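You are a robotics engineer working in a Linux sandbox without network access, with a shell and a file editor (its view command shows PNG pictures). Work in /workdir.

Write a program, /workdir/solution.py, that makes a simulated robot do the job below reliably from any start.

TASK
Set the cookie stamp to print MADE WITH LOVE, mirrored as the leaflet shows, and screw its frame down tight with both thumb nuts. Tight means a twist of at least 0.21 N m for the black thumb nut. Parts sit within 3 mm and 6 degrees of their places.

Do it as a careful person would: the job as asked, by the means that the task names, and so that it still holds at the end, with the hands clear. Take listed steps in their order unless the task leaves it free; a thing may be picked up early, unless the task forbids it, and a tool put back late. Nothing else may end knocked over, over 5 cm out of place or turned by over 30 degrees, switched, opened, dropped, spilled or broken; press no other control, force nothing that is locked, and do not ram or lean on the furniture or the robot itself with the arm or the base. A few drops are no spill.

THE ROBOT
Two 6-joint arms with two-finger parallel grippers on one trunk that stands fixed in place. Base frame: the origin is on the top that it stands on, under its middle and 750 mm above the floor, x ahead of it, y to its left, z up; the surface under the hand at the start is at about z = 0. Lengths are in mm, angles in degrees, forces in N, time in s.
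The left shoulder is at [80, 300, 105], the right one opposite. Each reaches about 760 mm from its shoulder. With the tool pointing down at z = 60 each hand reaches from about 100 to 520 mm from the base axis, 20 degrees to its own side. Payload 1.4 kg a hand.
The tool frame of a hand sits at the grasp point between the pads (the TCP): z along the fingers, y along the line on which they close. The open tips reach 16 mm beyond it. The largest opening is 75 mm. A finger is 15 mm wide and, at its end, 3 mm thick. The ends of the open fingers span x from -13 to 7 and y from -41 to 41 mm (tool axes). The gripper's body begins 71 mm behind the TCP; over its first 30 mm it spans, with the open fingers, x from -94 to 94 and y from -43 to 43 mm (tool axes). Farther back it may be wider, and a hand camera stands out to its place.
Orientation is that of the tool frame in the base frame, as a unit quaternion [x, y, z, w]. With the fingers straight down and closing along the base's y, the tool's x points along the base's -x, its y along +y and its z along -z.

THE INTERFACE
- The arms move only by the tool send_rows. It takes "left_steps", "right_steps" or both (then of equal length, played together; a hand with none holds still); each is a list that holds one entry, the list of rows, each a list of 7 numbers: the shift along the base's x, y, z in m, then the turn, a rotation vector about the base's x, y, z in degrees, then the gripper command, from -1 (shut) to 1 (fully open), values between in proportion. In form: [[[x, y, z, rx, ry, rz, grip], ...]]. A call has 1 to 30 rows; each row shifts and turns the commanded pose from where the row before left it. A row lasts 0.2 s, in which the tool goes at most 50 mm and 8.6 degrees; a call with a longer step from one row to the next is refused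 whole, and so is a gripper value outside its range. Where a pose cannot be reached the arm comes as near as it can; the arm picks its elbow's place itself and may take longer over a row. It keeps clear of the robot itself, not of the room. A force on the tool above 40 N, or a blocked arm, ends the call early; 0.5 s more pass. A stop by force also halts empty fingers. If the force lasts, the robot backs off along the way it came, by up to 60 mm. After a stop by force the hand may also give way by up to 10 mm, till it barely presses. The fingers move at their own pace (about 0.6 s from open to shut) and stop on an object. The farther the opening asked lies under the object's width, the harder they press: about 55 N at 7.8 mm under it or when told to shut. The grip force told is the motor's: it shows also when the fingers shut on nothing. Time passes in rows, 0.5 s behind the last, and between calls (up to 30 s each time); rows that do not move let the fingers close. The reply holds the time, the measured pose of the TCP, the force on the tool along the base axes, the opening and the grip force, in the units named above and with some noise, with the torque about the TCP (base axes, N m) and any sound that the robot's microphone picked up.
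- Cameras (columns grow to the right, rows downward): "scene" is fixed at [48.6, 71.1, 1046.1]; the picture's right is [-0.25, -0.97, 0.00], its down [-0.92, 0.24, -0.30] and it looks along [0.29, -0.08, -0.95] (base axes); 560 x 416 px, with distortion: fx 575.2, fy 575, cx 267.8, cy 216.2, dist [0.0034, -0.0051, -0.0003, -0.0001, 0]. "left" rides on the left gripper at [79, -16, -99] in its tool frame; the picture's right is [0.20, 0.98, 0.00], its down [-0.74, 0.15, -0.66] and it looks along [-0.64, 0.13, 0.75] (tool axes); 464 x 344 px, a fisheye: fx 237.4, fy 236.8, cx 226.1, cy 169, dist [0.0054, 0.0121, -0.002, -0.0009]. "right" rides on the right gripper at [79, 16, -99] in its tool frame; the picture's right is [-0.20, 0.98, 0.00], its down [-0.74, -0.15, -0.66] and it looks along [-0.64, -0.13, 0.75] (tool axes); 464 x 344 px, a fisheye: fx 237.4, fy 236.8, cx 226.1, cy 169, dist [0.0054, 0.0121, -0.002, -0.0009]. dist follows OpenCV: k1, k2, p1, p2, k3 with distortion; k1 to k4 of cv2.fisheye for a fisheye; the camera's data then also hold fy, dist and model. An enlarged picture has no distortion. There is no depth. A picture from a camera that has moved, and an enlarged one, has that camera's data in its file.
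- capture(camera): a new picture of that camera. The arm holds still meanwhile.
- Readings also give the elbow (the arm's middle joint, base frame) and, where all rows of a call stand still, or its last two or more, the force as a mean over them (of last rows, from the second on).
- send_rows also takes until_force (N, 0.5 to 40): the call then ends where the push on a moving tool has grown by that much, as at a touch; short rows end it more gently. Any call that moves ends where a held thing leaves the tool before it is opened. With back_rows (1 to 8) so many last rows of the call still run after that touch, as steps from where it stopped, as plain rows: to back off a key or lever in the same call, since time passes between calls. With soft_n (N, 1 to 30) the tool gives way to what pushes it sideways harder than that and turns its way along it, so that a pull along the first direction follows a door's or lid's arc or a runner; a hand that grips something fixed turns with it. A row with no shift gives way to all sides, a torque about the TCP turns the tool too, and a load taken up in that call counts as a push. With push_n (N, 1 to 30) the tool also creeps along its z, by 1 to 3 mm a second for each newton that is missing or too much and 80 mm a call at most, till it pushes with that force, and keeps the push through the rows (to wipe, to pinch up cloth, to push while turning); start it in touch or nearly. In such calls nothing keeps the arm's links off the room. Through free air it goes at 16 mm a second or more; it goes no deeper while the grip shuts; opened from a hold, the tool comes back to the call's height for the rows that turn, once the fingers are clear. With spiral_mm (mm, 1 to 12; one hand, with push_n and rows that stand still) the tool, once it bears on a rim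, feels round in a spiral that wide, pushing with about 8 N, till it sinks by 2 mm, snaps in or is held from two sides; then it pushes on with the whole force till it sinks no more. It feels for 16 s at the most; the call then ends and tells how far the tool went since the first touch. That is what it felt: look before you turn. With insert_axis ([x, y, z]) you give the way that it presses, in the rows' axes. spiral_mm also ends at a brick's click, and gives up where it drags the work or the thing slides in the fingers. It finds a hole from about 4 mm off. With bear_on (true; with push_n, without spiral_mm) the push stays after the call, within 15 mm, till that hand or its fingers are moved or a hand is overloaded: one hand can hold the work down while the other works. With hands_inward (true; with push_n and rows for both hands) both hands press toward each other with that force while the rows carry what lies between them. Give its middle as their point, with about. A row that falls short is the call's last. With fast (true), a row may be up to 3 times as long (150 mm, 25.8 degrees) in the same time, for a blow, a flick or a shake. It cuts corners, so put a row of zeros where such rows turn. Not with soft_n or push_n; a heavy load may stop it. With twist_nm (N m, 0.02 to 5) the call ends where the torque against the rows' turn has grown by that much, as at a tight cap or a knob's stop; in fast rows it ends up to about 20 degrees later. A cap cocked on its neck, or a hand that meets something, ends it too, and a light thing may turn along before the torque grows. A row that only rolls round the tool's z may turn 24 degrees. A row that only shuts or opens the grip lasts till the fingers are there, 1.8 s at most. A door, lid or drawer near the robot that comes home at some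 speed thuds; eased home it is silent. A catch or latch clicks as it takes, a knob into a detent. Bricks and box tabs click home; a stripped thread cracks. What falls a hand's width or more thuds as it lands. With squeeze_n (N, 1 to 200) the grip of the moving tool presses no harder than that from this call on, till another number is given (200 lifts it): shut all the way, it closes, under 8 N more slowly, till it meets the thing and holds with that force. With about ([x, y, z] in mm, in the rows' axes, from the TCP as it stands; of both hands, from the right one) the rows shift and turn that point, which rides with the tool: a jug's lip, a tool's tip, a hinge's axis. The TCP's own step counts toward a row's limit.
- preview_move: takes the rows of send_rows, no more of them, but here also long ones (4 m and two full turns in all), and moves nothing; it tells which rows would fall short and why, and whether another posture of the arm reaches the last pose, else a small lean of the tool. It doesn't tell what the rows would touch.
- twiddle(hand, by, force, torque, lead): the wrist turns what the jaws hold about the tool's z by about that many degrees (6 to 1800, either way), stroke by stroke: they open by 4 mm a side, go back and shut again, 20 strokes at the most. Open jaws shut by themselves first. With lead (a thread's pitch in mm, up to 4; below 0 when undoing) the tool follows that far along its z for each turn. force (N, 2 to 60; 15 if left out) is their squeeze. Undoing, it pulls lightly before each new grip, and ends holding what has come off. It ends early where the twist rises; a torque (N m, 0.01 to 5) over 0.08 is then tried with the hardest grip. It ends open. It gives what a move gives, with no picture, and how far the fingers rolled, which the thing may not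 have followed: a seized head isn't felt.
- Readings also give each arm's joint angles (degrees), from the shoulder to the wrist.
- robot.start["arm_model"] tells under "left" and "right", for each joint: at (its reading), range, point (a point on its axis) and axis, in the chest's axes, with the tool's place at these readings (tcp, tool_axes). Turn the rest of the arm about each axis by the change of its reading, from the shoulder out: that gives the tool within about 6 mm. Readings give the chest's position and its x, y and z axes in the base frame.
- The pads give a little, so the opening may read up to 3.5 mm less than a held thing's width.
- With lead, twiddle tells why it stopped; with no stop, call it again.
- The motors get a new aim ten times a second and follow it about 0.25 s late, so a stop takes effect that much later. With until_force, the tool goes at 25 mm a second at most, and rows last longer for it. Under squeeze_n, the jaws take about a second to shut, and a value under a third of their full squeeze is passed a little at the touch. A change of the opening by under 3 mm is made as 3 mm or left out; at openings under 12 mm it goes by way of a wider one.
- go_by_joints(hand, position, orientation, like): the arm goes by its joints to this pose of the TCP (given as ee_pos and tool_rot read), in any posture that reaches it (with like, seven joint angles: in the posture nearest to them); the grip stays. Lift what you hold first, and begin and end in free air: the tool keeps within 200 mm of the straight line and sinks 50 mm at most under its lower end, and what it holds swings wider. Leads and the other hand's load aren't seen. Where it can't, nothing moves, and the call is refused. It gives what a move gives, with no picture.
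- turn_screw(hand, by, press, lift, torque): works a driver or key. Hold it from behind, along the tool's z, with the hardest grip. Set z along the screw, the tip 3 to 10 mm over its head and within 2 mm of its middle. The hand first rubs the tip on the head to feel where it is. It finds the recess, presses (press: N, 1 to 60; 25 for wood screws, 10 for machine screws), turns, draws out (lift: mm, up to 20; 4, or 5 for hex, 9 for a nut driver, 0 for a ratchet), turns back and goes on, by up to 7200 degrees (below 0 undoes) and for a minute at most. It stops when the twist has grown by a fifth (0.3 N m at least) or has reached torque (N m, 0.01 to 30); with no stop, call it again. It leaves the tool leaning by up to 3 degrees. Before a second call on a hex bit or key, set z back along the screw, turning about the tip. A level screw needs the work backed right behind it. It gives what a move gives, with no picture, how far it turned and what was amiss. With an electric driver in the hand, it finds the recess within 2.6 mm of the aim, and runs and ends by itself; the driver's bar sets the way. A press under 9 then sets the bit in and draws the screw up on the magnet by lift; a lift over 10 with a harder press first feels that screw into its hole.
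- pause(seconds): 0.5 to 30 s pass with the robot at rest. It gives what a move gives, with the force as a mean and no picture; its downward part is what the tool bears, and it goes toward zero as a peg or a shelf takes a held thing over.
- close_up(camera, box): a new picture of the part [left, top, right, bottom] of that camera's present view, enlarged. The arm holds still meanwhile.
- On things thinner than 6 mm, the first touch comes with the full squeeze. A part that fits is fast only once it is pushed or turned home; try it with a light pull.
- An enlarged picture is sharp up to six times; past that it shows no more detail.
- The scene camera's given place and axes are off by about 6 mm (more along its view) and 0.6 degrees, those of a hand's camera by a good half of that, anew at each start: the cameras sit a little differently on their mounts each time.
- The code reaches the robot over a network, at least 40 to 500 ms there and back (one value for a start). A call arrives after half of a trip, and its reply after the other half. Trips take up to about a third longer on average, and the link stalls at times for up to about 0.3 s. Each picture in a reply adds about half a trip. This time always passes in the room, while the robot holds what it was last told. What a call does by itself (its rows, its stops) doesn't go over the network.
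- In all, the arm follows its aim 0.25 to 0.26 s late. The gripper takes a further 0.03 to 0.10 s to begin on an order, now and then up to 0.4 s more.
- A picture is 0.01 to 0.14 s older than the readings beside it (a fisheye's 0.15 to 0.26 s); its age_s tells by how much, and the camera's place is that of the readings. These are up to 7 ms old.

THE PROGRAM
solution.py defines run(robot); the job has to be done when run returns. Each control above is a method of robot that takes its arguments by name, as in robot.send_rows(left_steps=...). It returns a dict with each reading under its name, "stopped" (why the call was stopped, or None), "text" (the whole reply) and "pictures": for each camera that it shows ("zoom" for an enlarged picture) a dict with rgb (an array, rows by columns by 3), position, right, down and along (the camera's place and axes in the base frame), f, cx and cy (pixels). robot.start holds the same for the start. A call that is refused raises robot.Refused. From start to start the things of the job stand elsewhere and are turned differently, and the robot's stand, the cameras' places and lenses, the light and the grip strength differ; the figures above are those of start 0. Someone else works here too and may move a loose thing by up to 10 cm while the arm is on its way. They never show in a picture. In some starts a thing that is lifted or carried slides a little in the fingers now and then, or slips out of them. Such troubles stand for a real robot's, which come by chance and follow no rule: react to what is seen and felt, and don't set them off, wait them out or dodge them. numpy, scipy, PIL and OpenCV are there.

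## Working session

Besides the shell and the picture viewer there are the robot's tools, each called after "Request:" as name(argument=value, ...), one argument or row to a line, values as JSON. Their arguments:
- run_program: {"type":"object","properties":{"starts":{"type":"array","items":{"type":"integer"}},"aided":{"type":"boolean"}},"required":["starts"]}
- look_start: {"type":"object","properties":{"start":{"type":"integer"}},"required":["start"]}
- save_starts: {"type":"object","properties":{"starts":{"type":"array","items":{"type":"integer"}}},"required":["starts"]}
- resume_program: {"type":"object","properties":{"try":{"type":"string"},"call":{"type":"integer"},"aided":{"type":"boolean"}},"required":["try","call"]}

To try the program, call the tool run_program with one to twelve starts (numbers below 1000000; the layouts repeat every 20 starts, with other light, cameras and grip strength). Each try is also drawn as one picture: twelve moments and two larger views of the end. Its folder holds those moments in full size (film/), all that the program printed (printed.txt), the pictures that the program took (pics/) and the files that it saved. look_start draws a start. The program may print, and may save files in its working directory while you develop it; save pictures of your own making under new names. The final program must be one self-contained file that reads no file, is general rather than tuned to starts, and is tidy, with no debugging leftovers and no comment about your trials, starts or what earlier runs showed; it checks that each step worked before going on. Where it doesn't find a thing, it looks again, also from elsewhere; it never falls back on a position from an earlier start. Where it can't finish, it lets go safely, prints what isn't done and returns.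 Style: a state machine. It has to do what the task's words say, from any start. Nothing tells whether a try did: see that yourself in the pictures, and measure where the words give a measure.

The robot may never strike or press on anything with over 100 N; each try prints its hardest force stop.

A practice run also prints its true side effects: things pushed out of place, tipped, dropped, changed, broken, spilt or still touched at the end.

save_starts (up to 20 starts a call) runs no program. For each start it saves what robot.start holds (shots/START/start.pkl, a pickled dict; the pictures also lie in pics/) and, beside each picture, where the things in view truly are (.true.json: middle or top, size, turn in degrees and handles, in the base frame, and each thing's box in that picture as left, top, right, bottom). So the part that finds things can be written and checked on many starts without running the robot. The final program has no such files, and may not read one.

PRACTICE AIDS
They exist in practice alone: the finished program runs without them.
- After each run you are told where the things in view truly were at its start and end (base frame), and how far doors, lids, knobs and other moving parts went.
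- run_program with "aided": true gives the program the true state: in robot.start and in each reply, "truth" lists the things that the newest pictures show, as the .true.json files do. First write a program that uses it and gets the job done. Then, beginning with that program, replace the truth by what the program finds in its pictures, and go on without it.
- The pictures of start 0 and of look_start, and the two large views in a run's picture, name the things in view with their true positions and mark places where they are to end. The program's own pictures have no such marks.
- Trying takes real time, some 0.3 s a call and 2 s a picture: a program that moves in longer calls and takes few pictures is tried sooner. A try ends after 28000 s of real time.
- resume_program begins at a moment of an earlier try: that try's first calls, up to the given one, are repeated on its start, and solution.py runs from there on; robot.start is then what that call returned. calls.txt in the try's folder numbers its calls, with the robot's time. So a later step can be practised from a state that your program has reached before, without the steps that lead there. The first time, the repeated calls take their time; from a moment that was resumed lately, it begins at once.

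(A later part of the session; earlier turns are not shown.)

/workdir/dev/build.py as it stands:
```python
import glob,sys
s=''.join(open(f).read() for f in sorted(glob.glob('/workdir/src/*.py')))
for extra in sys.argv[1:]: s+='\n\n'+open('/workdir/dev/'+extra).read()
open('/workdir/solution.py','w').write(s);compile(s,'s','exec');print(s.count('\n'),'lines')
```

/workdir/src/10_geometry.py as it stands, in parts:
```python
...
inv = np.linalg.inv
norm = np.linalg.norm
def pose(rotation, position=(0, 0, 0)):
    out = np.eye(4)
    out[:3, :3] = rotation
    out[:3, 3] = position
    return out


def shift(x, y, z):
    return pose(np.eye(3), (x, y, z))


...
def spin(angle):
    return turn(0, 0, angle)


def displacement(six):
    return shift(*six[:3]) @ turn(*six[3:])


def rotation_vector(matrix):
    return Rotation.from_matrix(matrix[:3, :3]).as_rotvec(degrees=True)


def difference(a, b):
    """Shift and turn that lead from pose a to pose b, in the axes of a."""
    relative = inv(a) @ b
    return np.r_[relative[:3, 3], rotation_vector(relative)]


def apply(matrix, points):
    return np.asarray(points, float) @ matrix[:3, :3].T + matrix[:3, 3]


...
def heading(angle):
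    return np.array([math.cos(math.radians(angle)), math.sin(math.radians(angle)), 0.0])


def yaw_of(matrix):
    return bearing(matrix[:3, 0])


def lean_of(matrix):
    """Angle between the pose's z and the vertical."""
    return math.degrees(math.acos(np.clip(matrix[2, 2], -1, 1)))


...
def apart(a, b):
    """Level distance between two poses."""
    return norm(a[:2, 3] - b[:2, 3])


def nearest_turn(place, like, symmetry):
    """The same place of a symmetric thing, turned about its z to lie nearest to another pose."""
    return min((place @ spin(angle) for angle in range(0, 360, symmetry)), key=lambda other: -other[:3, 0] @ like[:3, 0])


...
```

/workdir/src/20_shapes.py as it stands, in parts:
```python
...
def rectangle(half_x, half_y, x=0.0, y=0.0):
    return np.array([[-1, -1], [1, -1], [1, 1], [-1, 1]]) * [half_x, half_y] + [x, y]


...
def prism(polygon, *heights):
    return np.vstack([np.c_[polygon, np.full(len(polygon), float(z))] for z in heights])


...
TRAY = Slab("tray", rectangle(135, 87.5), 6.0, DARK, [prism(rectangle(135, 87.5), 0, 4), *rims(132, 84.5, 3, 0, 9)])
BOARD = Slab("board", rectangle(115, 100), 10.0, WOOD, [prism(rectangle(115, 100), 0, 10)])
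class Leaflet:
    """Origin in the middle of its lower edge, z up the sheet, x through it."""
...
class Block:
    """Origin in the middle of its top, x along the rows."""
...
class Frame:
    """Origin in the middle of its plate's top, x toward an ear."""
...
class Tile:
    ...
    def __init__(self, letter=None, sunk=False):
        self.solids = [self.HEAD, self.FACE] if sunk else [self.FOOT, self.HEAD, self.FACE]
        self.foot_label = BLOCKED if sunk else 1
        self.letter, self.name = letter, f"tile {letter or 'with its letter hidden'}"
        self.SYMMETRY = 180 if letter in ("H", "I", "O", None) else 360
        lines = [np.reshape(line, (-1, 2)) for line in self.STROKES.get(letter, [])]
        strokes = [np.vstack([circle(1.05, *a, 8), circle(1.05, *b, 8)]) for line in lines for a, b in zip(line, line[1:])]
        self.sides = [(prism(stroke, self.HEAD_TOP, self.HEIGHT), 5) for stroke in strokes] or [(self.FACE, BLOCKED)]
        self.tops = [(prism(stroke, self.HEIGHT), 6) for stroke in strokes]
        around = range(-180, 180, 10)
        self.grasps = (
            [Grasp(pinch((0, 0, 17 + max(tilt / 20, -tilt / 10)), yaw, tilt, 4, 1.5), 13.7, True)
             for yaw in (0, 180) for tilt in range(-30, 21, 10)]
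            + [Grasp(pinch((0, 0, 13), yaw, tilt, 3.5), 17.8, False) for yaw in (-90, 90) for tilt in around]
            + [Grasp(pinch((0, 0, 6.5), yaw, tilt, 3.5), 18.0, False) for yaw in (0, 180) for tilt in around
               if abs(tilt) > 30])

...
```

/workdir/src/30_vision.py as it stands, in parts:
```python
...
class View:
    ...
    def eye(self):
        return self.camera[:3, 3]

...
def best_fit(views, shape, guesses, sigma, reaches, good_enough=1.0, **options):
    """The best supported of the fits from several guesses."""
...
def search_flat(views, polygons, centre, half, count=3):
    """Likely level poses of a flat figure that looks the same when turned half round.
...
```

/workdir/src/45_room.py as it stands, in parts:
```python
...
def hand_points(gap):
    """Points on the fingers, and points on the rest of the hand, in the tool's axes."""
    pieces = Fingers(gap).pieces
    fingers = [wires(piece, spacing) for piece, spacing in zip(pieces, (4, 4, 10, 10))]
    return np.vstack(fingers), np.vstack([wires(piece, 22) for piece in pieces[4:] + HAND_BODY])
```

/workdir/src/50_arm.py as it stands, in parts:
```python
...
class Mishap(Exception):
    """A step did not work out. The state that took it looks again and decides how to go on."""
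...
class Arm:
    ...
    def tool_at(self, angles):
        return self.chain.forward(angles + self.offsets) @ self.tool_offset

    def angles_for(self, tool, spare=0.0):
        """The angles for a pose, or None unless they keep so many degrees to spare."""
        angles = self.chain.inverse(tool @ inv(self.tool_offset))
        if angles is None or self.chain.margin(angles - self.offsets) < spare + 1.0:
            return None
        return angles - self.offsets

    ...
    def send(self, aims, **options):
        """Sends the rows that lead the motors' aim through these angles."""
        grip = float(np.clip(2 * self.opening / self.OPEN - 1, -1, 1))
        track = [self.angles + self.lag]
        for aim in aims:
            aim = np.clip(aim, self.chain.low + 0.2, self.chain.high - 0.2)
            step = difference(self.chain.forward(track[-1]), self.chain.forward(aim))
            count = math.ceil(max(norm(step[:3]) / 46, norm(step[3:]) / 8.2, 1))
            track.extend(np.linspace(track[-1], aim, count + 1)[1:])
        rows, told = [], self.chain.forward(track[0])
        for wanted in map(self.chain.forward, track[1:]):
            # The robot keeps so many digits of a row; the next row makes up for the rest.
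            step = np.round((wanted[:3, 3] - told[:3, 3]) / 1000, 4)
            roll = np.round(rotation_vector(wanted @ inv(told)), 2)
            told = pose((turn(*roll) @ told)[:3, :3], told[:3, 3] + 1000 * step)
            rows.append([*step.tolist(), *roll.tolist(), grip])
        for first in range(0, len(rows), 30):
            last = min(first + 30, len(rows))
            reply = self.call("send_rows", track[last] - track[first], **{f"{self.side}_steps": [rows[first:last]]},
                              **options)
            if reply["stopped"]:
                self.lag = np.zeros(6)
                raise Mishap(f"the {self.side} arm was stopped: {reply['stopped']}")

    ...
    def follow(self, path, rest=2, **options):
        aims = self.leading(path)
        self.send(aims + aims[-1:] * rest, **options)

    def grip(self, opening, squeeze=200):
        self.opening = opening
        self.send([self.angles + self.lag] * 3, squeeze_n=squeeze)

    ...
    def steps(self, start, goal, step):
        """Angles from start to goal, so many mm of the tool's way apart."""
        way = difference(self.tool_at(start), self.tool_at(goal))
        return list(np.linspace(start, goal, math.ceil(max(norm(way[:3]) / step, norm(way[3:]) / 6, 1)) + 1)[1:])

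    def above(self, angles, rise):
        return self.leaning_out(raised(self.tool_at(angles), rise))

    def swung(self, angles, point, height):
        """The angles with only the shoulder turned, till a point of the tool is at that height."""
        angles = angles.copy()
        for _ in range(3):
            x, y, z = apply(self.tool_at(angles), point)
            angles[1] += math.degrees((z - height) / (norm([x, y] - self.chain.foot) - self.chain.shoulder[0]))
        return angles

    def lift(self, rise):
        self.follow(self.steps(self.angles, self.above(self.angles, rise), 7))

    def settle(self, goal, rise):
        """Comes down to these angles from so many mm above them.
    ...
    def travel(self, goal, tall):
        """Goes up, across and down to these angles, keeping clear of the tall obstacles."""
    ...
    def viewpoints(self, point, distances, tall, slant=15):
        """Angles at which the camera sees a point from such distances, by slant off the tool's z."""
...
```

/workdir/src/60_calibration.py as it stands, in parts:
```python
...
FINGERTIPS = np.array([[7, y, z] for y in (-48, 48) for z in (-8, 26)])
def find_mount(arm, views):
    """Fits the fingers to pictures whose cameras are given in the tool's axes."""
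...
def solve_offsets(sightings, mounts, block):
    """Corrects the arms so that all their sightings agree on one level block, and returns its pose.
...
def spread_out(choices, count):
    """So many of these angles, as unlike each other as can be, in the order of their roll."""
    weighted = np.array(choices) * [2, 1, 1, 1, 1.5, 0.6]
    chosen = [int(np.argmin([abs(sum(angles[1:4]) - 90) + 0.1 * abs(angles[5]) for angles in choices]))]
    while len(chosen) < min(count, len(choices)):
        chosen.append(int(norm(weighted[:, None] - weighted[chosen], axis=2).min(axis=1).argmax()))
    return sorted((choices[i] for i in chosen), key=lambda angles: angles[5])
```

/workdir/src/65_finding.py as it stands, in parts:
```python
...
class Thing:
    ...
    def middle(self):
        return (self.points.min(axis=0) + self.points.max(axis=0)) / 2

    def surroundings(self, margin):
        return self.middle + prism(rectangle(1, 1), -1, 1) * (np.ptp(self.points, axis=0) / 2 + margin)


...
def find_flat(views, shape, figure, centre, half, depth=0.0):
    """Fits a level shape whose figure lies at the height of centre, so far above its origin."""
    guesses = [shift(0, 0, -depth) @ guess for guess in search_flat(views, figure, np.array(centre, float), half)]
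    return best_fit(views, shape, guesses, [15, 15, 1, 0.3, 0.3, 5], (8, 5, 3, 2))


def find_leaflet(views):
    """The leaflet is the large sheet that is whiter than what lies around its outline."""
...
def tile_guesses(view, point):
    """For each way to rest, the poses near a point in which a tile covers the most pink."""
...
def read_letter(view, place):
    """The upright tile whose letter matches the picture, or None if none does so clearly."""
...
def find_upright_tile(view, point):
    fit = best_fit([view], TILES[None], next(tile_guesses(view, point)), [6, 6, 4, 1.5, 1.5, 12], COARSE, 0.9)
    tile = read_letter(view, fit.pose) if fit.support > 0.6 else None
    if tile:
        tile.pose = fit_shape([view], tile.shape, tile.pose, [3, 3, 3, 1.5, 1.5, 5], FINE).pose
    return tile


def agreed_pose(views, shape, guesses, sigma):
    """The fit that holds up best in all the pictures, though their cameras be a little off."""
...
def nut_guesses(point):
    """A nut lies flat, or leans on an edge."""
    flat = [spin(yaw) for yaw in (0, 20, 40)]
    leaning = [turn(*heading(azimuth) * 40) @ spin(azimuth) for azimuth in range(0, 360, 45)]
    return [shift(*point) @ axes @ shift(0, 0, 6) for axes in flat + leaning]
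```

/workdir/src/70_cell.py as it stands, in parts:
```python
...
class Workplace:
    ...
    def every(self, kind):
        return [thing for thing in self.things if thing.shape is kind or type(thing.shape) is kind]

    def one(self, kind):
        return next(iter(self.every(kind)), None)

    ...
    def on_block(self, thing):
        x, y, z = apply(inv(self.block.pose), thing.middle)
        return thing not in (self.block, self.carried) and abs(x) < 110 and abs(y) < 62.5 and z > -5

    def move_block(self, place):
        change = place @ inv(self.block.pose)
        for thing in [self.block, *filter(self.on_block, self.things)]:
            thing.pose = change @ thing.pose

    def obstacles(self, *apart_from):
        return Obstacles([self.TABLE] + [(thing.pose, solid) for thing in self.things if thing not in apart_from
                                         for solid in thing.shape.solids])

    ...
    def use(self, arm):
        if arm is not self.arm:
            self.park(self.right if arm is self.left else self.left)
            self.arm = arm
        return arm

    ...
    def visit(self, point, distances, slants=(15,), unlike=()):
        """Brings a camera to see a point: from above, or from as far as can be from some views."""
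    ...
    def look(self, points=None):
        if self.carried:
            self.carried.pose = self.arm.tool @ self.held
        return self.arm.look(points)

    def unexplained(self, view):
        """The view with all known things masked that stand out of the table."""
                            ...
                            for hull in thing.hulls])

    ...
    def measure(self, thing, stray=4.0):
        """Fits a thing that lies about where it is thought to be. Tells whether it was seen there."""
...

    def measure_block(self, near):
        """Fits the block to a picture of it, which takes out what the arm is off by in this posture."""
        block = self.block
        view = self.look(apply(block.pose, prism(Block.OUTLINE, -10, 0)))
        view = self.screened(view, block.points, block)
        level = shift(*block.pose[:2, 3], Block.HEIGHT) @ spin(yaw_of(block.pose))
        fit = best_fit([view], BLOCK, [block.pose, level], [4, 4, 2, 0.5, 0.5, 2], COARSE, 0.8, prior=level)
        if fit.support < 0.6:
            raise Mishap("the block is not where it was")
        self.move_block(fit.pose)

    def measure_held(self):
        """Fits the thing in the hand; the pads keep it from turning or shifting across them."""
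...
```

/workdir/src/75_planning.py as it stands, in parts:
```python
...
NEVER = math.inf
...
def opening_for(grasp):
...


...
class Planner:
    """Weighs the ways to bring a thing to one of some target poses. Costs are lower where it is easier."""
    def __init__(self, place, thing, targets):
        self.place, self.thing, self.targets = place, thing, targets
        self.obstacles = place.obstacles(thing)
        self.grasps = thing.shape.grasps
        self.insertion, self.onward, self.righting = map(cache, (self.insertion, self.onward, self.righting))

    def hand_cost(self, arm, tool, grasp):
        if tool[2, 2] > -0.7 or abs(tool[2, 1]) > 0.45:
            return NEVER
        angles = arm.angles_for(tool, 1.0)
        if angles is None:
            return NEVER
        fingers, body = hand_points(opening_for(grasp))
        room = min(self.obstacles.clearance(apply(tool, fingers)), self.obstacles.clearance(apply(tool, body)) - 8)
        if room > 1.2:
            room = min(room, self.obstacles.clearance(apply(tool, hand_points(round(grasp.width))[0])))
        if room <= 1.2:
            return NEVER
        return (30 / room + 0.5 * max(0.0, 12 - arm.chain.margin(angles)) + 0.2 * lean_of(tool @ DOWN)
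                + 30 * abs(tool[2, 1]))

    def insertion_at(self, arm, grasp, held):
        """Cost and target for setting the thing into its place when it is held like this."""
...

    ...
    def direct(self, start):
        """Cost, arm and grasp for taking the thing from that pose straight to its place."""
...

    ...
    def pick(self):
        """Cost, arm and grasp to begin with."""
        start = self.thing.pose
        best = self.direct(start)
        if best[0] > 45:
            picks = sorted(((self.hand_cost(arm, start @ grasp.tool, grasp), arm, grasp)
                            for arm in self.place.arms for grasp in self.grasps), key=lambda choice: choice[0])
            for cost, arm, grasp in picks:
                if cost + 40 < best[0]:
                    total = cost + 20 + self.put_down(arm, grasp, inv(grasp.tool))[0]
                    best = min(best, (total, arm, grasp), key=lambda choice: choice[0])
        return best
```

```bash
cd /workdir && sed -i 's/pinch((0, 0, 13), yaw, tilt, 3.5)/pinch((0, 0, 12), yaw, tilt, 2.5, -2)/; s/pinch((0, 0, 6.5), yaw, tilt, 3.5)/pinch((0, 0, 6.5), yaw, tilt, 2.5, -2)/' src/20_shapes.py
cat > src/80_survey.py <<'EOF'


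# ----------------------------------------------------------------------------------------------
# Surveying the table
# ----------------------------------------------------------------------------------------------

TILE_SIDE = [(300, 110), (430, 60), (430, 320), (290, 340)]
FRAME_SIDE = [(290, -110), (430, -150), (430, -380), (280, -390)]


def overviews(place, spots, round_number=0):
    """Wide pictures of these spots; each round looks from somewhat else."""
    views = []
    for x, y in spots:
        point = np.array([x, y, 0.0]) + heading(110 * round_number) * 45 * (round_number > 0)
        place.visit(point, (270, 310), slants=(24,))
        views.append(place.look())
    return views


def sight_block(view, like):
    """The block's pose in one picture, turned nearest to the given one; None unless it is clear."""
    along = [like @ shift(x, 0, 0) for x in (0, -21.5, 21.5)]
    fit = best_fit([view], BLOCK, along, [20, 20, 20, 5, 5, 5], (8, 5, 3, 1.5, 0.8, 0.5), 0.88)
    if fit.support < 0.88:
        guesses = [fit.pose @ shift(x, 0, 0) for x in (0, -21.5, 21.5)] + search_flat([view], Block.FIGURE, like[:3, 3], 260)
        fit = best_fit([view], BLOCK, guesses, [20, 20, 20, 5, 5, 5], (8, 5, 3, 1.5, 0.8, 0.5), 0.88)
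    return nearest_turn(fit.pose, like, 180) if fit.support > 0.8 and fit.count > 150 else None


def find_block(place, like):
    for round_number, spot in itertools.product(range(3), [like[:2, 3], (330, 60), (330, -180)]):
        view, = overviews(place, [spot], round_number)
        found = sight_block(view.masked(place.carried.hulls if place.carried else []), like)
        if found is not None:
            return shift(*found[:2, 3], Block.HEIGHT) @ spin(yaw_of(found))
    raise Mishap("the block is not found")


def calibrate(place):
    """Looks at the block from many postures of each arm, and at the fingertips on the way."""
    block = find_block(place, shift(330, -60, Block.HEIGHT) @ spin(-90))
    sightings, mounts = [], {}
    for arm in sorted(place.arms, key=lambda arm: arm is not place.arm):
        place.use(arm)
        tips, own = [], []
        for angles in spread_out(list(arm.viewpoints(block[:3, 3], (170, 210, 260), place.tall)), 9):
            arm.travel(angles, place.tall)
            if arm not in mounts:
                tips.append(arm.look(apply(arm.tool, FINGERTIPS)))
                tips[-1].camera, tips[-1].blockers = arm.read_mount, []
                if len(tips) > 1 and find_mount(arm, tips):
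                    mounts[arm] = arm.mount.copy()
            view = arm.look(apply(block, prism(rectangle(130, 85), 0)))
            seen = sight_block(view, block)
            if seen is not None:
                own.append((arm, arm.angles + arm.play, inv(view.camera) @ seen))
        if arm not in mounts or len(own) < 5:
            raise Mishap(f"the {arm.side} arm could not be calibrated")
        sightings += own
        block = solve_offsets(sightings, mounts, block)
    place.things = [Thing(BLOCK, nearest_turn(block, spin(-90), 180))]


def note_flat(place, fit, shape):
    """Takes a found tray, board, leaflet or frame into what is known."""
    if fit.support > 0.3 and not place.one(shape):
        place.things.append(Thing(shape, fit.pose))


def open_spots(place, views, find_patches, tried):
    """Points of patches that are neither a known thing, nor print on the leaflet, nor looked at before."""
    leaflet = place.one(LEAFLET)
    for view in views:
        for point in find_patches(place.unexplained(view)):
            through, across, _ = apply(inv(leaflet.pose), point) if leaflet else (-1, 0, 0)
            if (through < 0 or abs(across) > Leaflet.HALF_WIDTH + 5) and all(norm(point - other) > 9 for other in tried):
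                yield point


def close_view(place, point, unlike=()):
    place.visit(point, (170, 200, 240), slants=(15, 30) if unlike else (15,), unlike=unlike)
    return place.look(point + prism(rectangle(26, 26), -14, 14))


def examine_tile(place, point):
    views = []
    for _ in range(3):
        views.append(place.unexplained(close_view(place, point, views)))
        tile = find_upright_tile(views[-1], point)
        if tile:
            return tile
    guesses = [guess for group in tile_guesses(views[0], point) for guess in group]
    fit = agreed_pose(views, TILES[None], guesses, [6, 6, 4, 6, 6, 12])
    if fit.support < 0.55:
        return None
    readings = [read_letter(view, fit.pose) for view in views if lean_of(fit.pose) < 45]
    return next(filter(None, readings), Thing(TILES[None], fit.pose))


def examine_nut(place, point):
    views = []
    for _ in range(2):
        views.append(place.unexplained(close_view(place, point, views)))
    fit = agreed_pose(views, NUT, nut_guesses(point), [10, 10, 6, 10, 10, 20])
    return Thing(NUT, fit.pose) if fit.support > 0.45 else None


def examine_all(place, views, find_patches, examine, enough=lambda: False):
    """Has a close look at each patch in turn, the nearest first, till all are explained."""
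    tried = []
    while not enough() and len(tried) < 40:
        points = list(open_spots(place, views, find_patches, tried))
        if not points:
            return
        tried.append(min(points, key=lambda point: norm(point - place.arm.tool[:3, 3])))
        thing = examine(place, tried[-1])
        if thing and all(norm(thing.middle - other.middle) > 12 for other in place.every(type(thing.shape))):
            place.things.append(thing)


def survey_tiles(place, round_number):
    views = overviews(place, TILE_SIDE + FRAME_SIDE[:2] * (round_number > 0), round_number)
    masked = [place.unexplained(view) for view in views]
    note_flat(place, find_flat(masked, TRAY, [TRAY.outline], (360, 240, TRAY.height), 330, TRAY.height), TRAY)
    tray = [hull for thing in place.every(TRAY) for hull in thing.hulls]
    note_flat(place, find_leaflet([view.masked(tray) for view in masked]), LEAFLET)
    examine_all(place, views, pink_patches, examine_tile)


def survey_fittings(place, round_number):
    """Looks for the board, the frame and the thumb nuts."""
    views = overviews(place, FRAME_SIDE + TILE_SIDE[:1] * (round_number > 0), round_number)
    masked = [place.unexplained(view) for view in views]
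    note_flat(place, find_flat(masked, BOARD, [BOARD.outline], (370, -330, BOARD.height), 300, BOARD.height), BOARD)
    for guess in search_flat(masked, Frame.FIGURE, np.array([370, -260, 12.0]), 330) if not place.one(FRAME) else ():
        place.visit(guess[:3, 3], (200, 240, 280))
        view = place.unexplained(place.look(Thing(FRAME, guess).surroundings(10)))
        guesses = [guess, *search_flat([view], Frame.FIGURE, guess[:3, 3], 110)]
        fit = best_fit([view], FRAME, guesses, [15, 15, 10, 5, 5, 5], (6, 4, 2, 1, 0.6), 0.85)
        if fit.support > 0.68:
            note_flat(place, fit, FRAME)
            break
    examine_all(place, views, black_patches, examine_nut, lambda: len(place.every(NUT)) == 2)
EOF
cat > src/85_handling.py <<'EOF'


# ----------------------------------------------------------------------------------------------
# Picking up, putting down and setting in
# ----------------------------------------------------------------------------------------------

RUN_UP = 15.0  # mm from which the hand comes down to a pose that it has to hit well


def reach(arm, tool):
    angles = arm.angles_for(tool, -0.5)
    if angles is None:
        raise Mishap(f"the {arm.side} arm does not reach the pose")
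    return angles


def hover(place, angles, rise):
    """Travels to so many mm above these angles and settles there."""
    arm = place.arm
    goal = arm.above(angles, rise)
    arm.travel(arm.above(goal, RUN_UP), place.tall)
    arm.settle(goal, RUN_UP)


def pick_up(place, arm, thing, grasp):
    place.use(arm).opening = opening_for(grasp)
    tips = apply(thing.pose @ grasp.tool, hand_points(arm.opening)[0])[:, 2].min()
    rise = thing.points[:, 2].max() + 12 - tips
    for _ in range(3):
        before = thing.pose
        hover(place, reach(arm, thing.pose @ grasp.tool), rise)
        if not place.measure(thing):
            place.things.remove(thing)
            raise Mishap(f"the {thing.shape.name} is not where it was")
        tool = thing.pose @ grasp.tool
        if Planner(place, thing, []).hand_cost(arm, tool, grasp, 0.5) == NEVER:
            raise Mishap(f"the {thing.shape.name} needs another grasp")
        if apart(before, thing.pose) < 6:
            break
    for _ in range(3):
        arm.settle(reach(arm, tool), rise)
        if norm(difference(arm.tool, tool)[:3]) < 1.8:
            break
    arm.grip(0, thing.shape.SQUEEZE)
    slip = difference(tool, arm.tool) * [1, 0, 1, 0, 1, 0]
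    place.take(thing, grasp, inv(grasp.tool @ displacement(slip)))
    if not grasp.width - 5 < arm.gap < grasp.width + 4:
        raise Mishap(f"the fingers closed to {arm.gap} mm on the {thing.shape.name}")
    arm.lift(rise + 8)
    place.measure_held()


def let_go(place, rise):
    arm = place.arm
    place.carried.pose = arm.tool @ place.held
    arm.grip(opening_for(place.grasp))
    place.take(None, None, None)
    arm.lift(rise)


def put_down(place, planner):
    """Puts the carried thing on a free spot of the table and has a look at how it came to lie."""
    arm, thing = place.arm, place.carried
    cost, tool, after = planner.put_down(arm, place.grasp, place.held)
    if cost == NEVER:
        raise Mishap(f"there is no way to put the {thing.shape.name} down")
    hover(place, reach(arm, tool), 20)
    arm.settle(reach(arm, shift(0, 0, 0.5) @ tool), 20)
    let_go(place, 28)
    thing.pose = after
    if lean_of(planner.start) < 30 and place.measure(thing):
        return
    place.things.remove(thing)
    found = examine_tile(place, thing.middle) if isinstance(thing.shape, Tile) else None
    if not found:
        raise Mishap(f"the {thing.shape.name} is not where it was put")
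    place.things.append(found)


def line_up(place, seat, entry, rise, tolerance):
    """Brings the carried thing to just above its seat, which is given in the block's axes.

    Returns the angles at which it enters, so many mm above the seat. Only the shoulder has to turn
    from here to there, so the other joints, which can't make small moves, stay as they are.
    """
    arm, origin = place.arm, np.zeros(3)

    def gate():
        return place.block.pose @ shift(0, 0, entry) @ seat

    def entering(angles, height=0.0):
        return arm.swung(angles, apply(place.held, origin), gate()[2, 3] + height)

    hover(place, reach(arm, gate() @ inv(place.held)), rise)
    for attempt in range(8):
        place.measure_held()
        place.measure_block()
        landing = arm.tool_at(entering(arm.angles + arm.play)) @ place.held
        probes = np.vstack(place.carried.shape.solids)
        miss = norm((apply(landing, probes) - apply(gate(), probes))[:, :2], axis=1).max()
        if attempt > 0 and miss < tolerance * (1 + attempt / 7):
            return entering(arm.angles)
        arm.settle(entering(reach(arm, gate() @ inv(place.held)), 4.5), rise - 4.5)
    raise Mishap(f"the {place.carried.shape.name} could not be lined up")


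def set_tile(place, seat):
    arm, tile = place.arm, place.carried
    entry = line_up(place, seat, Block.POCKET_DEPTH - 2.5, 24, 1.1)
    deep = arm.swung(entry, place.held[:3, 3], (place.block.pose @ seat)[2, 3] + 2.5)
    arm.follow(arm.steps(arm.angles, deep, 2.5))
    let_go(place, 24)
    tile.pose = place.block.pose @ seat


def set_frame(place, seat):
    arm, frame = place.arm, place.carried
    entry = line_up(place, seat, Block.STUD_HEIGHT - 1, 20, 1.1)
    deep = arm.swung(entry, place.held[:3, 3], (place.block.pose @ seat)[2, 3] + 11)
    arm.follow(arm.steps(arm.angles, deep, 2))
    arm.follow(arm.steps(arm.angles, reach(arm, place.block.pose @ seat @ inv(place.held)), 2))
    let_go(place, 30)
    frame.pose = place.block.pose @ seat
EOF
python - <<'EOF'
s=open('src/70_cell.py').read()
s=s.replace('''    def move_block(''','''    def take(self, thing, grasp, held):
        self.carried, self.grasp, self.held = thing, grasp, held
        self.arm.load = apply(held, np.vstack(thing.shape.solids)) if thing else np.zeros((0, 3))

    def move_block(''').replace("def measure_block(self, near):","def measure_block(self):")
open('src/70_cell.py','w').write(s)
s=open('src/75_planning.py').read()
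s=s.replace("def hand_cost(self, arm, tool, grasp):","def hand_cost(self, arm, tool, grasp, least_room=1.2):").replace("angles = arm.angles_for(tool, 1.0)","angles = arm.angles_for(tool, least_room - 0.5)").replace("room > 1.2","room > least_room").replace("room <= 1.2","room <= least_room")
s=s.replace("        self.obstacles = place.obstacles(thing)\n","        self.start, self.obstacles = thing.pose, place.obstacles(thing)\n").replace("        start = self.thing.pose\n        best = self.direct(start)","        best = self.direct(self.start)").replace("picks = sorted(((self.hand_cost(arm, start @ grasp.tool, grasp)","picks = sorted(((self.hand_cost(arm, self.start @ grasp.tool, grasp)")
open('src/75_planning.py','w').write(s)
EOF
cd dev && python t_plan.py 0 6 8 14 18 12
```

```text
0 L16 L14 R15 L21 R11 L18 lR11 L21 L12 lR14 L14 L18 F:R10 N:R5 N:R5 2.4
6 lR15 lrR15 lR15 lR15 L17 L21 L21 L23 L14 L14 L15 L21 F:R12 N:rL8 N:rR8 3.2
8 L13 lL12 L10 L14 L9 L14 L11 lL10 L13 L15 L12 L10 F:R10 N:R10 N:R5 2.7
14 L10 L10 L10 L13 L10 L11 lrR10 L14 L13 L15 R14 R10 F:R10 N:R5 N:R5 4.1
18 L18 L13 L15 L10 R10 L13 llL12 L15 L10 L14 L13 L12 F:R12 N:R6 N:lL8 4.1
12 L9 L12 L13 L14 lL10 lL10 L10 L11 lL10 L9 lL10 lL10 F:R12 N:rL8 N:R5 3.0
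```

```bash
cd /workdir && cat > src/90_job.py <<'EOF'


# ----------------------------------------------------------------------------------------------
# The job as a state machine: each state is a method that returns the next one
# ----------------------------------------------------------------------------------------------

# As the leaflet shows it from above: mirrored, top row first, and an M upside down for the W.
PRINT = "EDAM" "HTIW" "EVOL"
TILE_SEATS = [(letter.replace("W", "M"), shift(x, y, -Block.POCKET_DEPTH) @ spin(180 * (letter == "W")))
              for letter, (x, y) in zip(PRINT, Block.POCKETS)]
FRAME_SEAT = shift(0, 0, Frame.THICKNESS)


class Job:
    MOST_SETBACKS = 40

    def __init__(self, robot):
        self.robot, self.place = robot, Workplace(robot)
        self.errand = None  # the thing to move, and the seats in the block's axes that would do for it
        self.surveys = Counter()

    def run(self):
        state, setbacks = self.calibrate, 0
        while state:
            try:
                state = state()
            except (Mishap, self.robot.Refused) as trouble:
                print(f"Setback: {trouble}.")
                setbacks += 1
                state = self.recover if setbacks < self.MOST_SETBACKS else None

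    # What is done so far

    def sits(self, thing, seat):
        target = nearest_turn(self.place.block.pose @ seat, thing.pose, thing.shape.SYMMETRY)
        error = difference(target, thing.pose)
        return thing is not self.place.carried and norm(error[:3]) < 2.5 and norm(error[3:]) < 6

    def seated_tiles(self):
        return {index: tile for index, (letter, seat) in enumerate(TILE_SEATS)
                for tile in self.place.every(TILES[letter]) if self.sits(tile, seat)}

    # States

    def calibrate(self):
        calibrate(self.place)
        survey_tiles(self.place, 0)
        survey_fittings(self.place, 0)
        return self.choose

    def choose(self):
        if len(self.seated_tiles()) < len(TILE_SEATS):
            return self.choose_tile
        frame = self.place.one(FRAME)
        if not frame or not self.sits(frame, FRAME_SEAT):
            return self.choose_frame
        return self.choose_nut

    def choose_tile(self):
        """Takes on a tile of the first row that isn't full."""
        place, seated = self.place, self.seated_tiles()
        loose = [tile for tile in place.every(Tile) if tile not in seated.values()]
        row = min(index // 4 for index in range(len(TILE_SEATS)) if index not in seated)
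        wanted = [TILE_SEATS[index] for index in range(4 * row, 4 * row + 4) if index not in seated]
        errands = [(tile, [seat @ spin(yaw) for yaw in range(0, 360, tile.shape.SYMMETRY)])
                   for letter, seat in wanted for tile in loose if tile.shape.letter == letter]
        errands += [(tile, []) for tile in loose if tile.shape.letter is None or place.on_block(tile)]
        errands.sort(key=lambda errand: not place.on_block(errand[0]))
        return self.take_on(errands) or self.search_tiles

    def choose_frame(self):
        errands = [(frame, [FRAME_SEAT, FRAME_SEAT @ spin(180)]) for frame in self.place.every(FRAME)]
        return self.take_on(errands) or self.search_fittings

    def choose_nut(self):
        return None

    def planner(self):
        thing, seats = self.errand
        return Planner(self.place, thing, [self.place.block.pose @ seat for seat in seats])

    def take_on(self, errands):
        """Picks up the thing of the first errand that can be done."""
        for self.errand in errands:
            cost, arm, grasp = self.planner().pick()
            if cost < NEVER:
                pick_up(self.place, arm, self.errand[0], grasp)
                return self.carry
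        return None

    def carry(self):
        place, planner = self.place, self.planner()
        thing = place.carried
        cost, target = planner.insertion_at(place.arm, place.grasp, place.held)
        if cost == NEVER:
            put_down(place, planner)
            return self.choose
        seat = inv(place.block.pose) @ target
        {Tile: set_tile, Frame: set_frame}[type(thing.shape)](place, seat)
        place.measure_block()
        if not place.measure(thing, 2.0):
            place.things.remove(thing)
            raise Mishap(f"the {thing.shape.name} is not seen in its place")
        if not self.sits(thing, seat):
            raise Mishap(f"the {thing.shape.name} does not sit right")
        print(f"The {thing.shape.name} is in its place.")
        return self.choose

    def search_tiles(self):
        self.surveys["tiles"] += 1
        if self.surveys["tiles"] > 6:
            return None
        survey_tiles(self.place, self.surveys["tiles"])
        return self.choose

    def search_fittings(self):
        self.surveys["fittings"] += 1
        if self.surveys["fittings"] > 6:
            return None
        survey_fittings(self.place, self.surveys["fittings"])
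        return self.choose

    def recover(self):
        place = self.place
        if not place.block:
            return self.calibrate
        if place.carried and place.arm.gap < place.grasp.width - 5:
            place.things.remove(place.carried)
            place.take(None, None, None)
            return self.search_tiles
        return self.carry if place.carried else self.choose


def run(robot):
    Job(robot).run()
EOF
cat > dev/hook.py <<'EOF'
# ---- development hooks ----
import pickle,time,os,traceback,builtins
np.set_printoptions(precision=1,suppress=True,linewidth=200)
LOG=open('log.txt','w',buffering=1);T={'t':0,'n':0};VIEWS=[]
def log(*a): builtins.print(f"[{T['t']:.0f}s c{T['n']}]",*a,file=LOG)
def print(*a): log('>>',*a);builtins.print(f"{T['t']:.0f}",*a)
def dump(v): 
    d=dict(v.__dict__);d['rgb']=v.rgb.clip(0,255).astype(np.uint8);return d
def wrapf(owner,name,after):
    g=globals() if owner is None else None
    f=g[name] if g else getattr(owner,name)
    def w(*a,**k):
        r=f(*a,**k);after(r,*a,**k);return r
    if g: g[name]=w
    else: setattr(owner,name,w)
def _call(r,arm,control,*a,**k):
    T['t']=r['time'];T['n']+=1
    extra=[l for l in r['text'].split('\n') if l.strip() and ':' not in l[:24]]
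    if r['stopped'] or extra or control!='send_rows': log('  call',control,r['stopped'],extra)
wrapf(Arm,'call',_call)
def _look(v,*a,**k): T['n']+=1
wrapf(Arm,'look',_look)
os.makedirs('fits',exist_ok=True);NF=[0]
def _best(f,views,shape,*a,**k):
    NF[0]+=1;pickle.dump(([dump(v) for v in views],getattr(shape,'name','fingers'),getattr(shape,'foot_label',1),f.pose,a,k),open(f'fits/{NF[0]}.pkl','wb'))
    log(f'    fit#{NF[0]}',getattr(shape,'name','fingers'),f'{f.support:.2f}/{f.count}',f.pose[:3,3],f'yaw {yaw_of(f.pose):.1f} lean {lean_of(f.pose):.1f}')
wrapf(None,'best_fit',_best);wrapf(None,'agreed_pose',_best)
def _settle(r,arm,goal,rise): log('    settle',arm.side,difference(arm.tool_at(goal),arm.tool),'F',np.array(arm.reply[arm.side+'_wrist_force']))
wrapf(Arm,'settle',_settle)
wrapf(Arm,'grip',lambda r,arm,*a:log('    grip',a,arm.gap,'tool',arm.tool[:3,3],'F',np.array(arm.reply[arm.side+'_wrist_force'])))
wrapf(Workplace,'measure_held',lambda r,p:log('    held vs grasp',difference(np.eye(4),p.held@p.grasp.tool@np.eye(4)) if 0 else np.r_[(p.held-inv(p.grasp.tool))[:3,3],rotation_vector(p.held@p.grasp.tool)]))
def _cal(r,p):
    for a in p.arms: log(a.side,'offsets',a.offsets,a.tool_offset[:3,3],difference(a.read_mount,a.mount))
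    log('block',p.block.pose[:3,3],yaw_of(p.block.pose))
wrapf(None,'calibrate',_cal)
def _sv(r,p,*a): log('things',*[f"{t.shape.name[:8]}{t.middle.round().astype(int).tolist()}{'' if lean_of(t.pose)<5 else round(lean_of(t.pose))}" for t in p.things])
wrapf(None,'survey_tiles',_sv);wrapf(None,'survey_fittings',_sv)
def _ov(vs,*a): NF[0]+=1;pickle.dump(([dump(v) for v in vs],None,1,None,(),{}),open(f'fits/{NF[0]}.pkl','wb'));log('overviews #',NF[0])
wrapf(None,'overviews',_ov)
wrapf(Planner,'pick',lambda r,p:log('PICK',p.thing.shape.name,p.start[:3,3],round(r[0]),r[1] and r[1].side,r[2] and (r[2].width,(p.start@r[2].tool)[:3,2].round(2).tolist()),f'cpu {time.process_time():.0f}'))
_sits=Job.sits
def _carry(r,job):
    t,seats=job.errand
    if seats and job.place.on_block(t): log('  RESULT',t.shape.name,min((difference(job.place.block.pose@s,t.pose) for s in seats),key=norm))
wrapf(Job,'carry',_carry)
def _lu(r,place,seat,entry,*a): log('    lined up',difference(place.block.pose@shift(0,0,entry)@seat,place.arm.tool_at(r+place.arm.play)@place.held))
wrapf(None,'line_up',_lu)
def save_state(job,tag):
    p=job.place
    pickle.dump(dict(arms=[{k:v for k,v in a.__dict__.items() if k not in('robot','reply','chain')} for a in p.arms],chains=[a.chain.__dict__ for a in p.arms],arm=p.arms.index(p.arm),things=[(t.shape.name,t.pose) for t in p.things]),open(f'state_{tag}.pkl','wb'))
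SHAPES={s.name:s for s in[BLOCK,FRAME,NUT,LEAFLET,TRAY,BOARD,*TILES.values()]}
def load_state(robot,fn):
    d=pickle.load(open(fn,'rb'));job=Job.__new__(Job);real=robot.start
    class R0: start=pickle.load(open('/workdir/shots/0/start.pkl','rb'))
    job.__init__(R0);job.robot=robot;p=job.place
    for a,s,c in zip(p.arms,d['arms'],d['chains']): a.__dict__.update(s);a.robot=robot;a.chain.__dict__.update(c)
    p.arm=p.arms[d['arm']];p.things=[Thing(SHAPES[n],P) for n,P in d['things']];return job
_choose=Job.choose
def _ch(job):
    if not job.place.carried: save_state(job,T['n']);log('STATE',T['n'])
    return _choose(job)
Job.choose=_ch
_run=run
def run(robot):
    try: _run(robot)
    except Exception: log(traceback.format_exc());raise
    finally: log('END cpu',time.process_time())
EOF
python dev/build.py hook.py
```

```text
1827 lines
```

Request:
run_program(
  starts=[1,2],
)

```text
start 1: the program ran to its end; ended at 1129 s after 486 calls; force stops 0; side effects: none; picture: runs/012_start1/film.png
truly, at the start (base frame, mm): cookie stamp block middle [271.0, -105.0, 22.0], turned 53.0 degrees; letter m tile middle [448.0, 258.0, 12.0], turned -1.0 degrees; letter a tile middle [353.0, 252.0, 16.0], turned 94.0 degrees; letter d tile middle [445.0, 160.0, 12.0], turned 101.0 degrees; letter e tile middle [388.0, 127.0, 16.0], turned -179.0 degrees; letter m tile middle [246.0, 182.0, 12.0], turned 16.0 degrees; letter i tile middle [247.0, 325.0, 12.0], turned -124.0 degrees; letter t tile middle [328.0, 203.0, 16.0], turned 98.0 degrees; letter h tile middle [379.0, 182.0, 16.0], turned 34.0 degrees; letter l tile middle [277.0, 87.0, 16.0], turned 56.0 degrees; letter o tile middle [308.0, 335.0, 12.0], turned 1.0 degrees; letter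 v tile middle [342.0, 162.0, 16.0], turned 93.0 degrees; letter e tile middle [279.0, 147.0, 16.0], turned -70.0 degrees; fluted stamp frame middle [382.0, -383.0, 21.0], turned -96.0 degrees; black thumb nut middle [280.0, -307.0, 18.0], turned 65.0 degrees; black thumb nut middle [267.0, -485.0, 18.0], turned -56.0 degrees
truly, at the end (base frame, mm): cookie stamp block middle [271.0, -105.0, 22.0], turned 53.0 degrees; letter m tile middle [279.0, -151.0, 31.0], turned -127.0 degrees; letter a tile middle [292.0, -134.0, 31.0], turned -127.0 degrees; letter d tile middle [305.0, -117.0, 31.0], turned -127.0 degrees; letter e tile middle [388.0, 127.0, 16.0], turned -179.0 degrees; letter m tile middle [246.0, 181.0, 12.0], turned 16.0 degrees; letter i tile middle [265.0, -113.0, 31.0], turned 53.0 degrees; letter t tile middle [278.0, -96.0, 31.0], turned -127.0 degrees; letter h tile middle [291.0, -79.0, 31.0], turned -127.0 degrees; letter l tile middle [277.0, 87.0, 16.0], turned 56.0 degrees; letter o tile middle [308.0, 335.0, 12.0], turned 1.0 degrees; letter v tile middle [342.0, 162.0, 16.0], turned 93.0 degrees; letter e tile middle [318.0, -100.0, 31.0], turned -127.0 degrees; fluted stamp frame middle [382.0, -383.0, 21.0], turned -96.0 degrees; black thumb nut middle [280.0, -307.0, 18.0], turned 65.0 degrees; black thumb nut middle [267.0, -485.0, 18.0], turned -56.0 degrees
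256 Setback: the tile E does not sit right.
304 The tile E is in its place.
349 The tile D is in its place.
447 The tile A is in its place.
538 Setback: the tile M is not seen in the fingers.
573 The tile M is in its place.
621 The tile H is in its place.
702 The tile T is in its place.
750 The tile I is in its place.
769 Setback: the tile M is not where it was.
828 Setback: the tile M is not where it was.
889 Setback: the tile M is not where it was.
948 Setback: the tile M is not where it was.
1008 Setback: the tile M is not where it was.
1069 Setback: the tile M is not where it was.
1128 Setback: the tile M is not where it was.

start 2: the program ran to its end; ended at 650 s after 315 calls; force stops 0; side effects: none; picture: runs/012_start2/film.png
truly, at the start (base frame, mm): cookie stamp block middle [265.0, 29.0, 22.0], turned 6.0 degrees; letter m tile middle [243.0, 249.0, 12.0], turned -16.0 degrees; letter a tile middle [279.0, 297.0, 16.0], turned -24.0 degrees; letter d tile middle [297.0, 376.0, 16.0], turned 146.0 degrees; letter e tile middle [351.0, 132.0, 12.0], turned 143.0 degrees; letter m tile middle [371.0, 435.0, 12.0], turned 107.0 degrees; letter i tile middle [405.0, 134.0, 12.0], turned -63.0 degrees; letter t tile middle [448.0, 233.0, 12.0], turned 49.0 degrees; letter h tile middle [446.0, 175.0, 12.0], turned -70.0 degrees; letter l tile middle [351.0, 228.0, 16.0], turned -76.0 degrees; letter o tile middle [302.0, 236.0, 16.0], turned 26.0 degrees; letter v tile middle [283.0, 127.0, 12.0], turned -88.0 degrees; letter e tile middle [265.0, 435.0, 12.0], turned 131.0 degrees; fluted stamp frame middle [376.0, -269.0, 21.0], turned -94.0 degrees; black thumb nut middle [244.0, -275.0, 18.0], turned -118.0 degrees; black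 thumb nut middle [280.0, -175.0, 18.0], turned 34.0 degrees
truly, at the end (base frame, mm): cookie stamp block middle [265.0, 29.0, 22.0], turned 6.0 degrees; letter m tile middle [243.0, 249.0, 12.0], turned -16.0 degrees; letter a tile middle [258.0, -6.0, 31.0], turned -174.0 degrees; letter d tile middle [279.0, 0.0, 32.0], turned -175.0 degrees; letter e tile middle [351.0, 132.0, 12.0], turned 143.0 degrees; letter m tile middle [236.0, -8.0, 31.0], turned -174.0 degrees; letter i tile middle [405.0, 134.0, 12.0], turned -63.0 degrees; letter t tile middle [448.0, 233.0, 12.0], turned 49.0 degrees; letter h tile middle [446.0, 175.0, 12.0], turned -70.0 degrees; letter l tile middle [351.0, 228.0, 16.0], turned -76.0 degrees; letter o tile middle [302.0, 236.0, 16.0], turned 26.0 degrees; letter v tile middle [283.0, 127.0, 12.0], turned -88.0 degrees; letter e tile middle [301.0, -2.0, 31.0], turned -174.0 degrees; fluted stamp frame middle [376.0, -269.0, 21.0], turned -94.0 degrees; black thumb nut middle [244.0, -275.0, 18.0], turned -118.0 degrees; black thumb nut middle [280.0, -175.0, 18.0], turned 34.0 degrees
287 The tile E is in its place.
296 Setback: the tile D is not where it was.
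303 Setback: the tile A is not where it was.
342 The tile M is in its place.
390 Setback: the tile D is not where it was.
436 The tile A is in its place.
477 Setback: the tile D is not where it was.
558 Setback: the tile D is not seen in its place.
```

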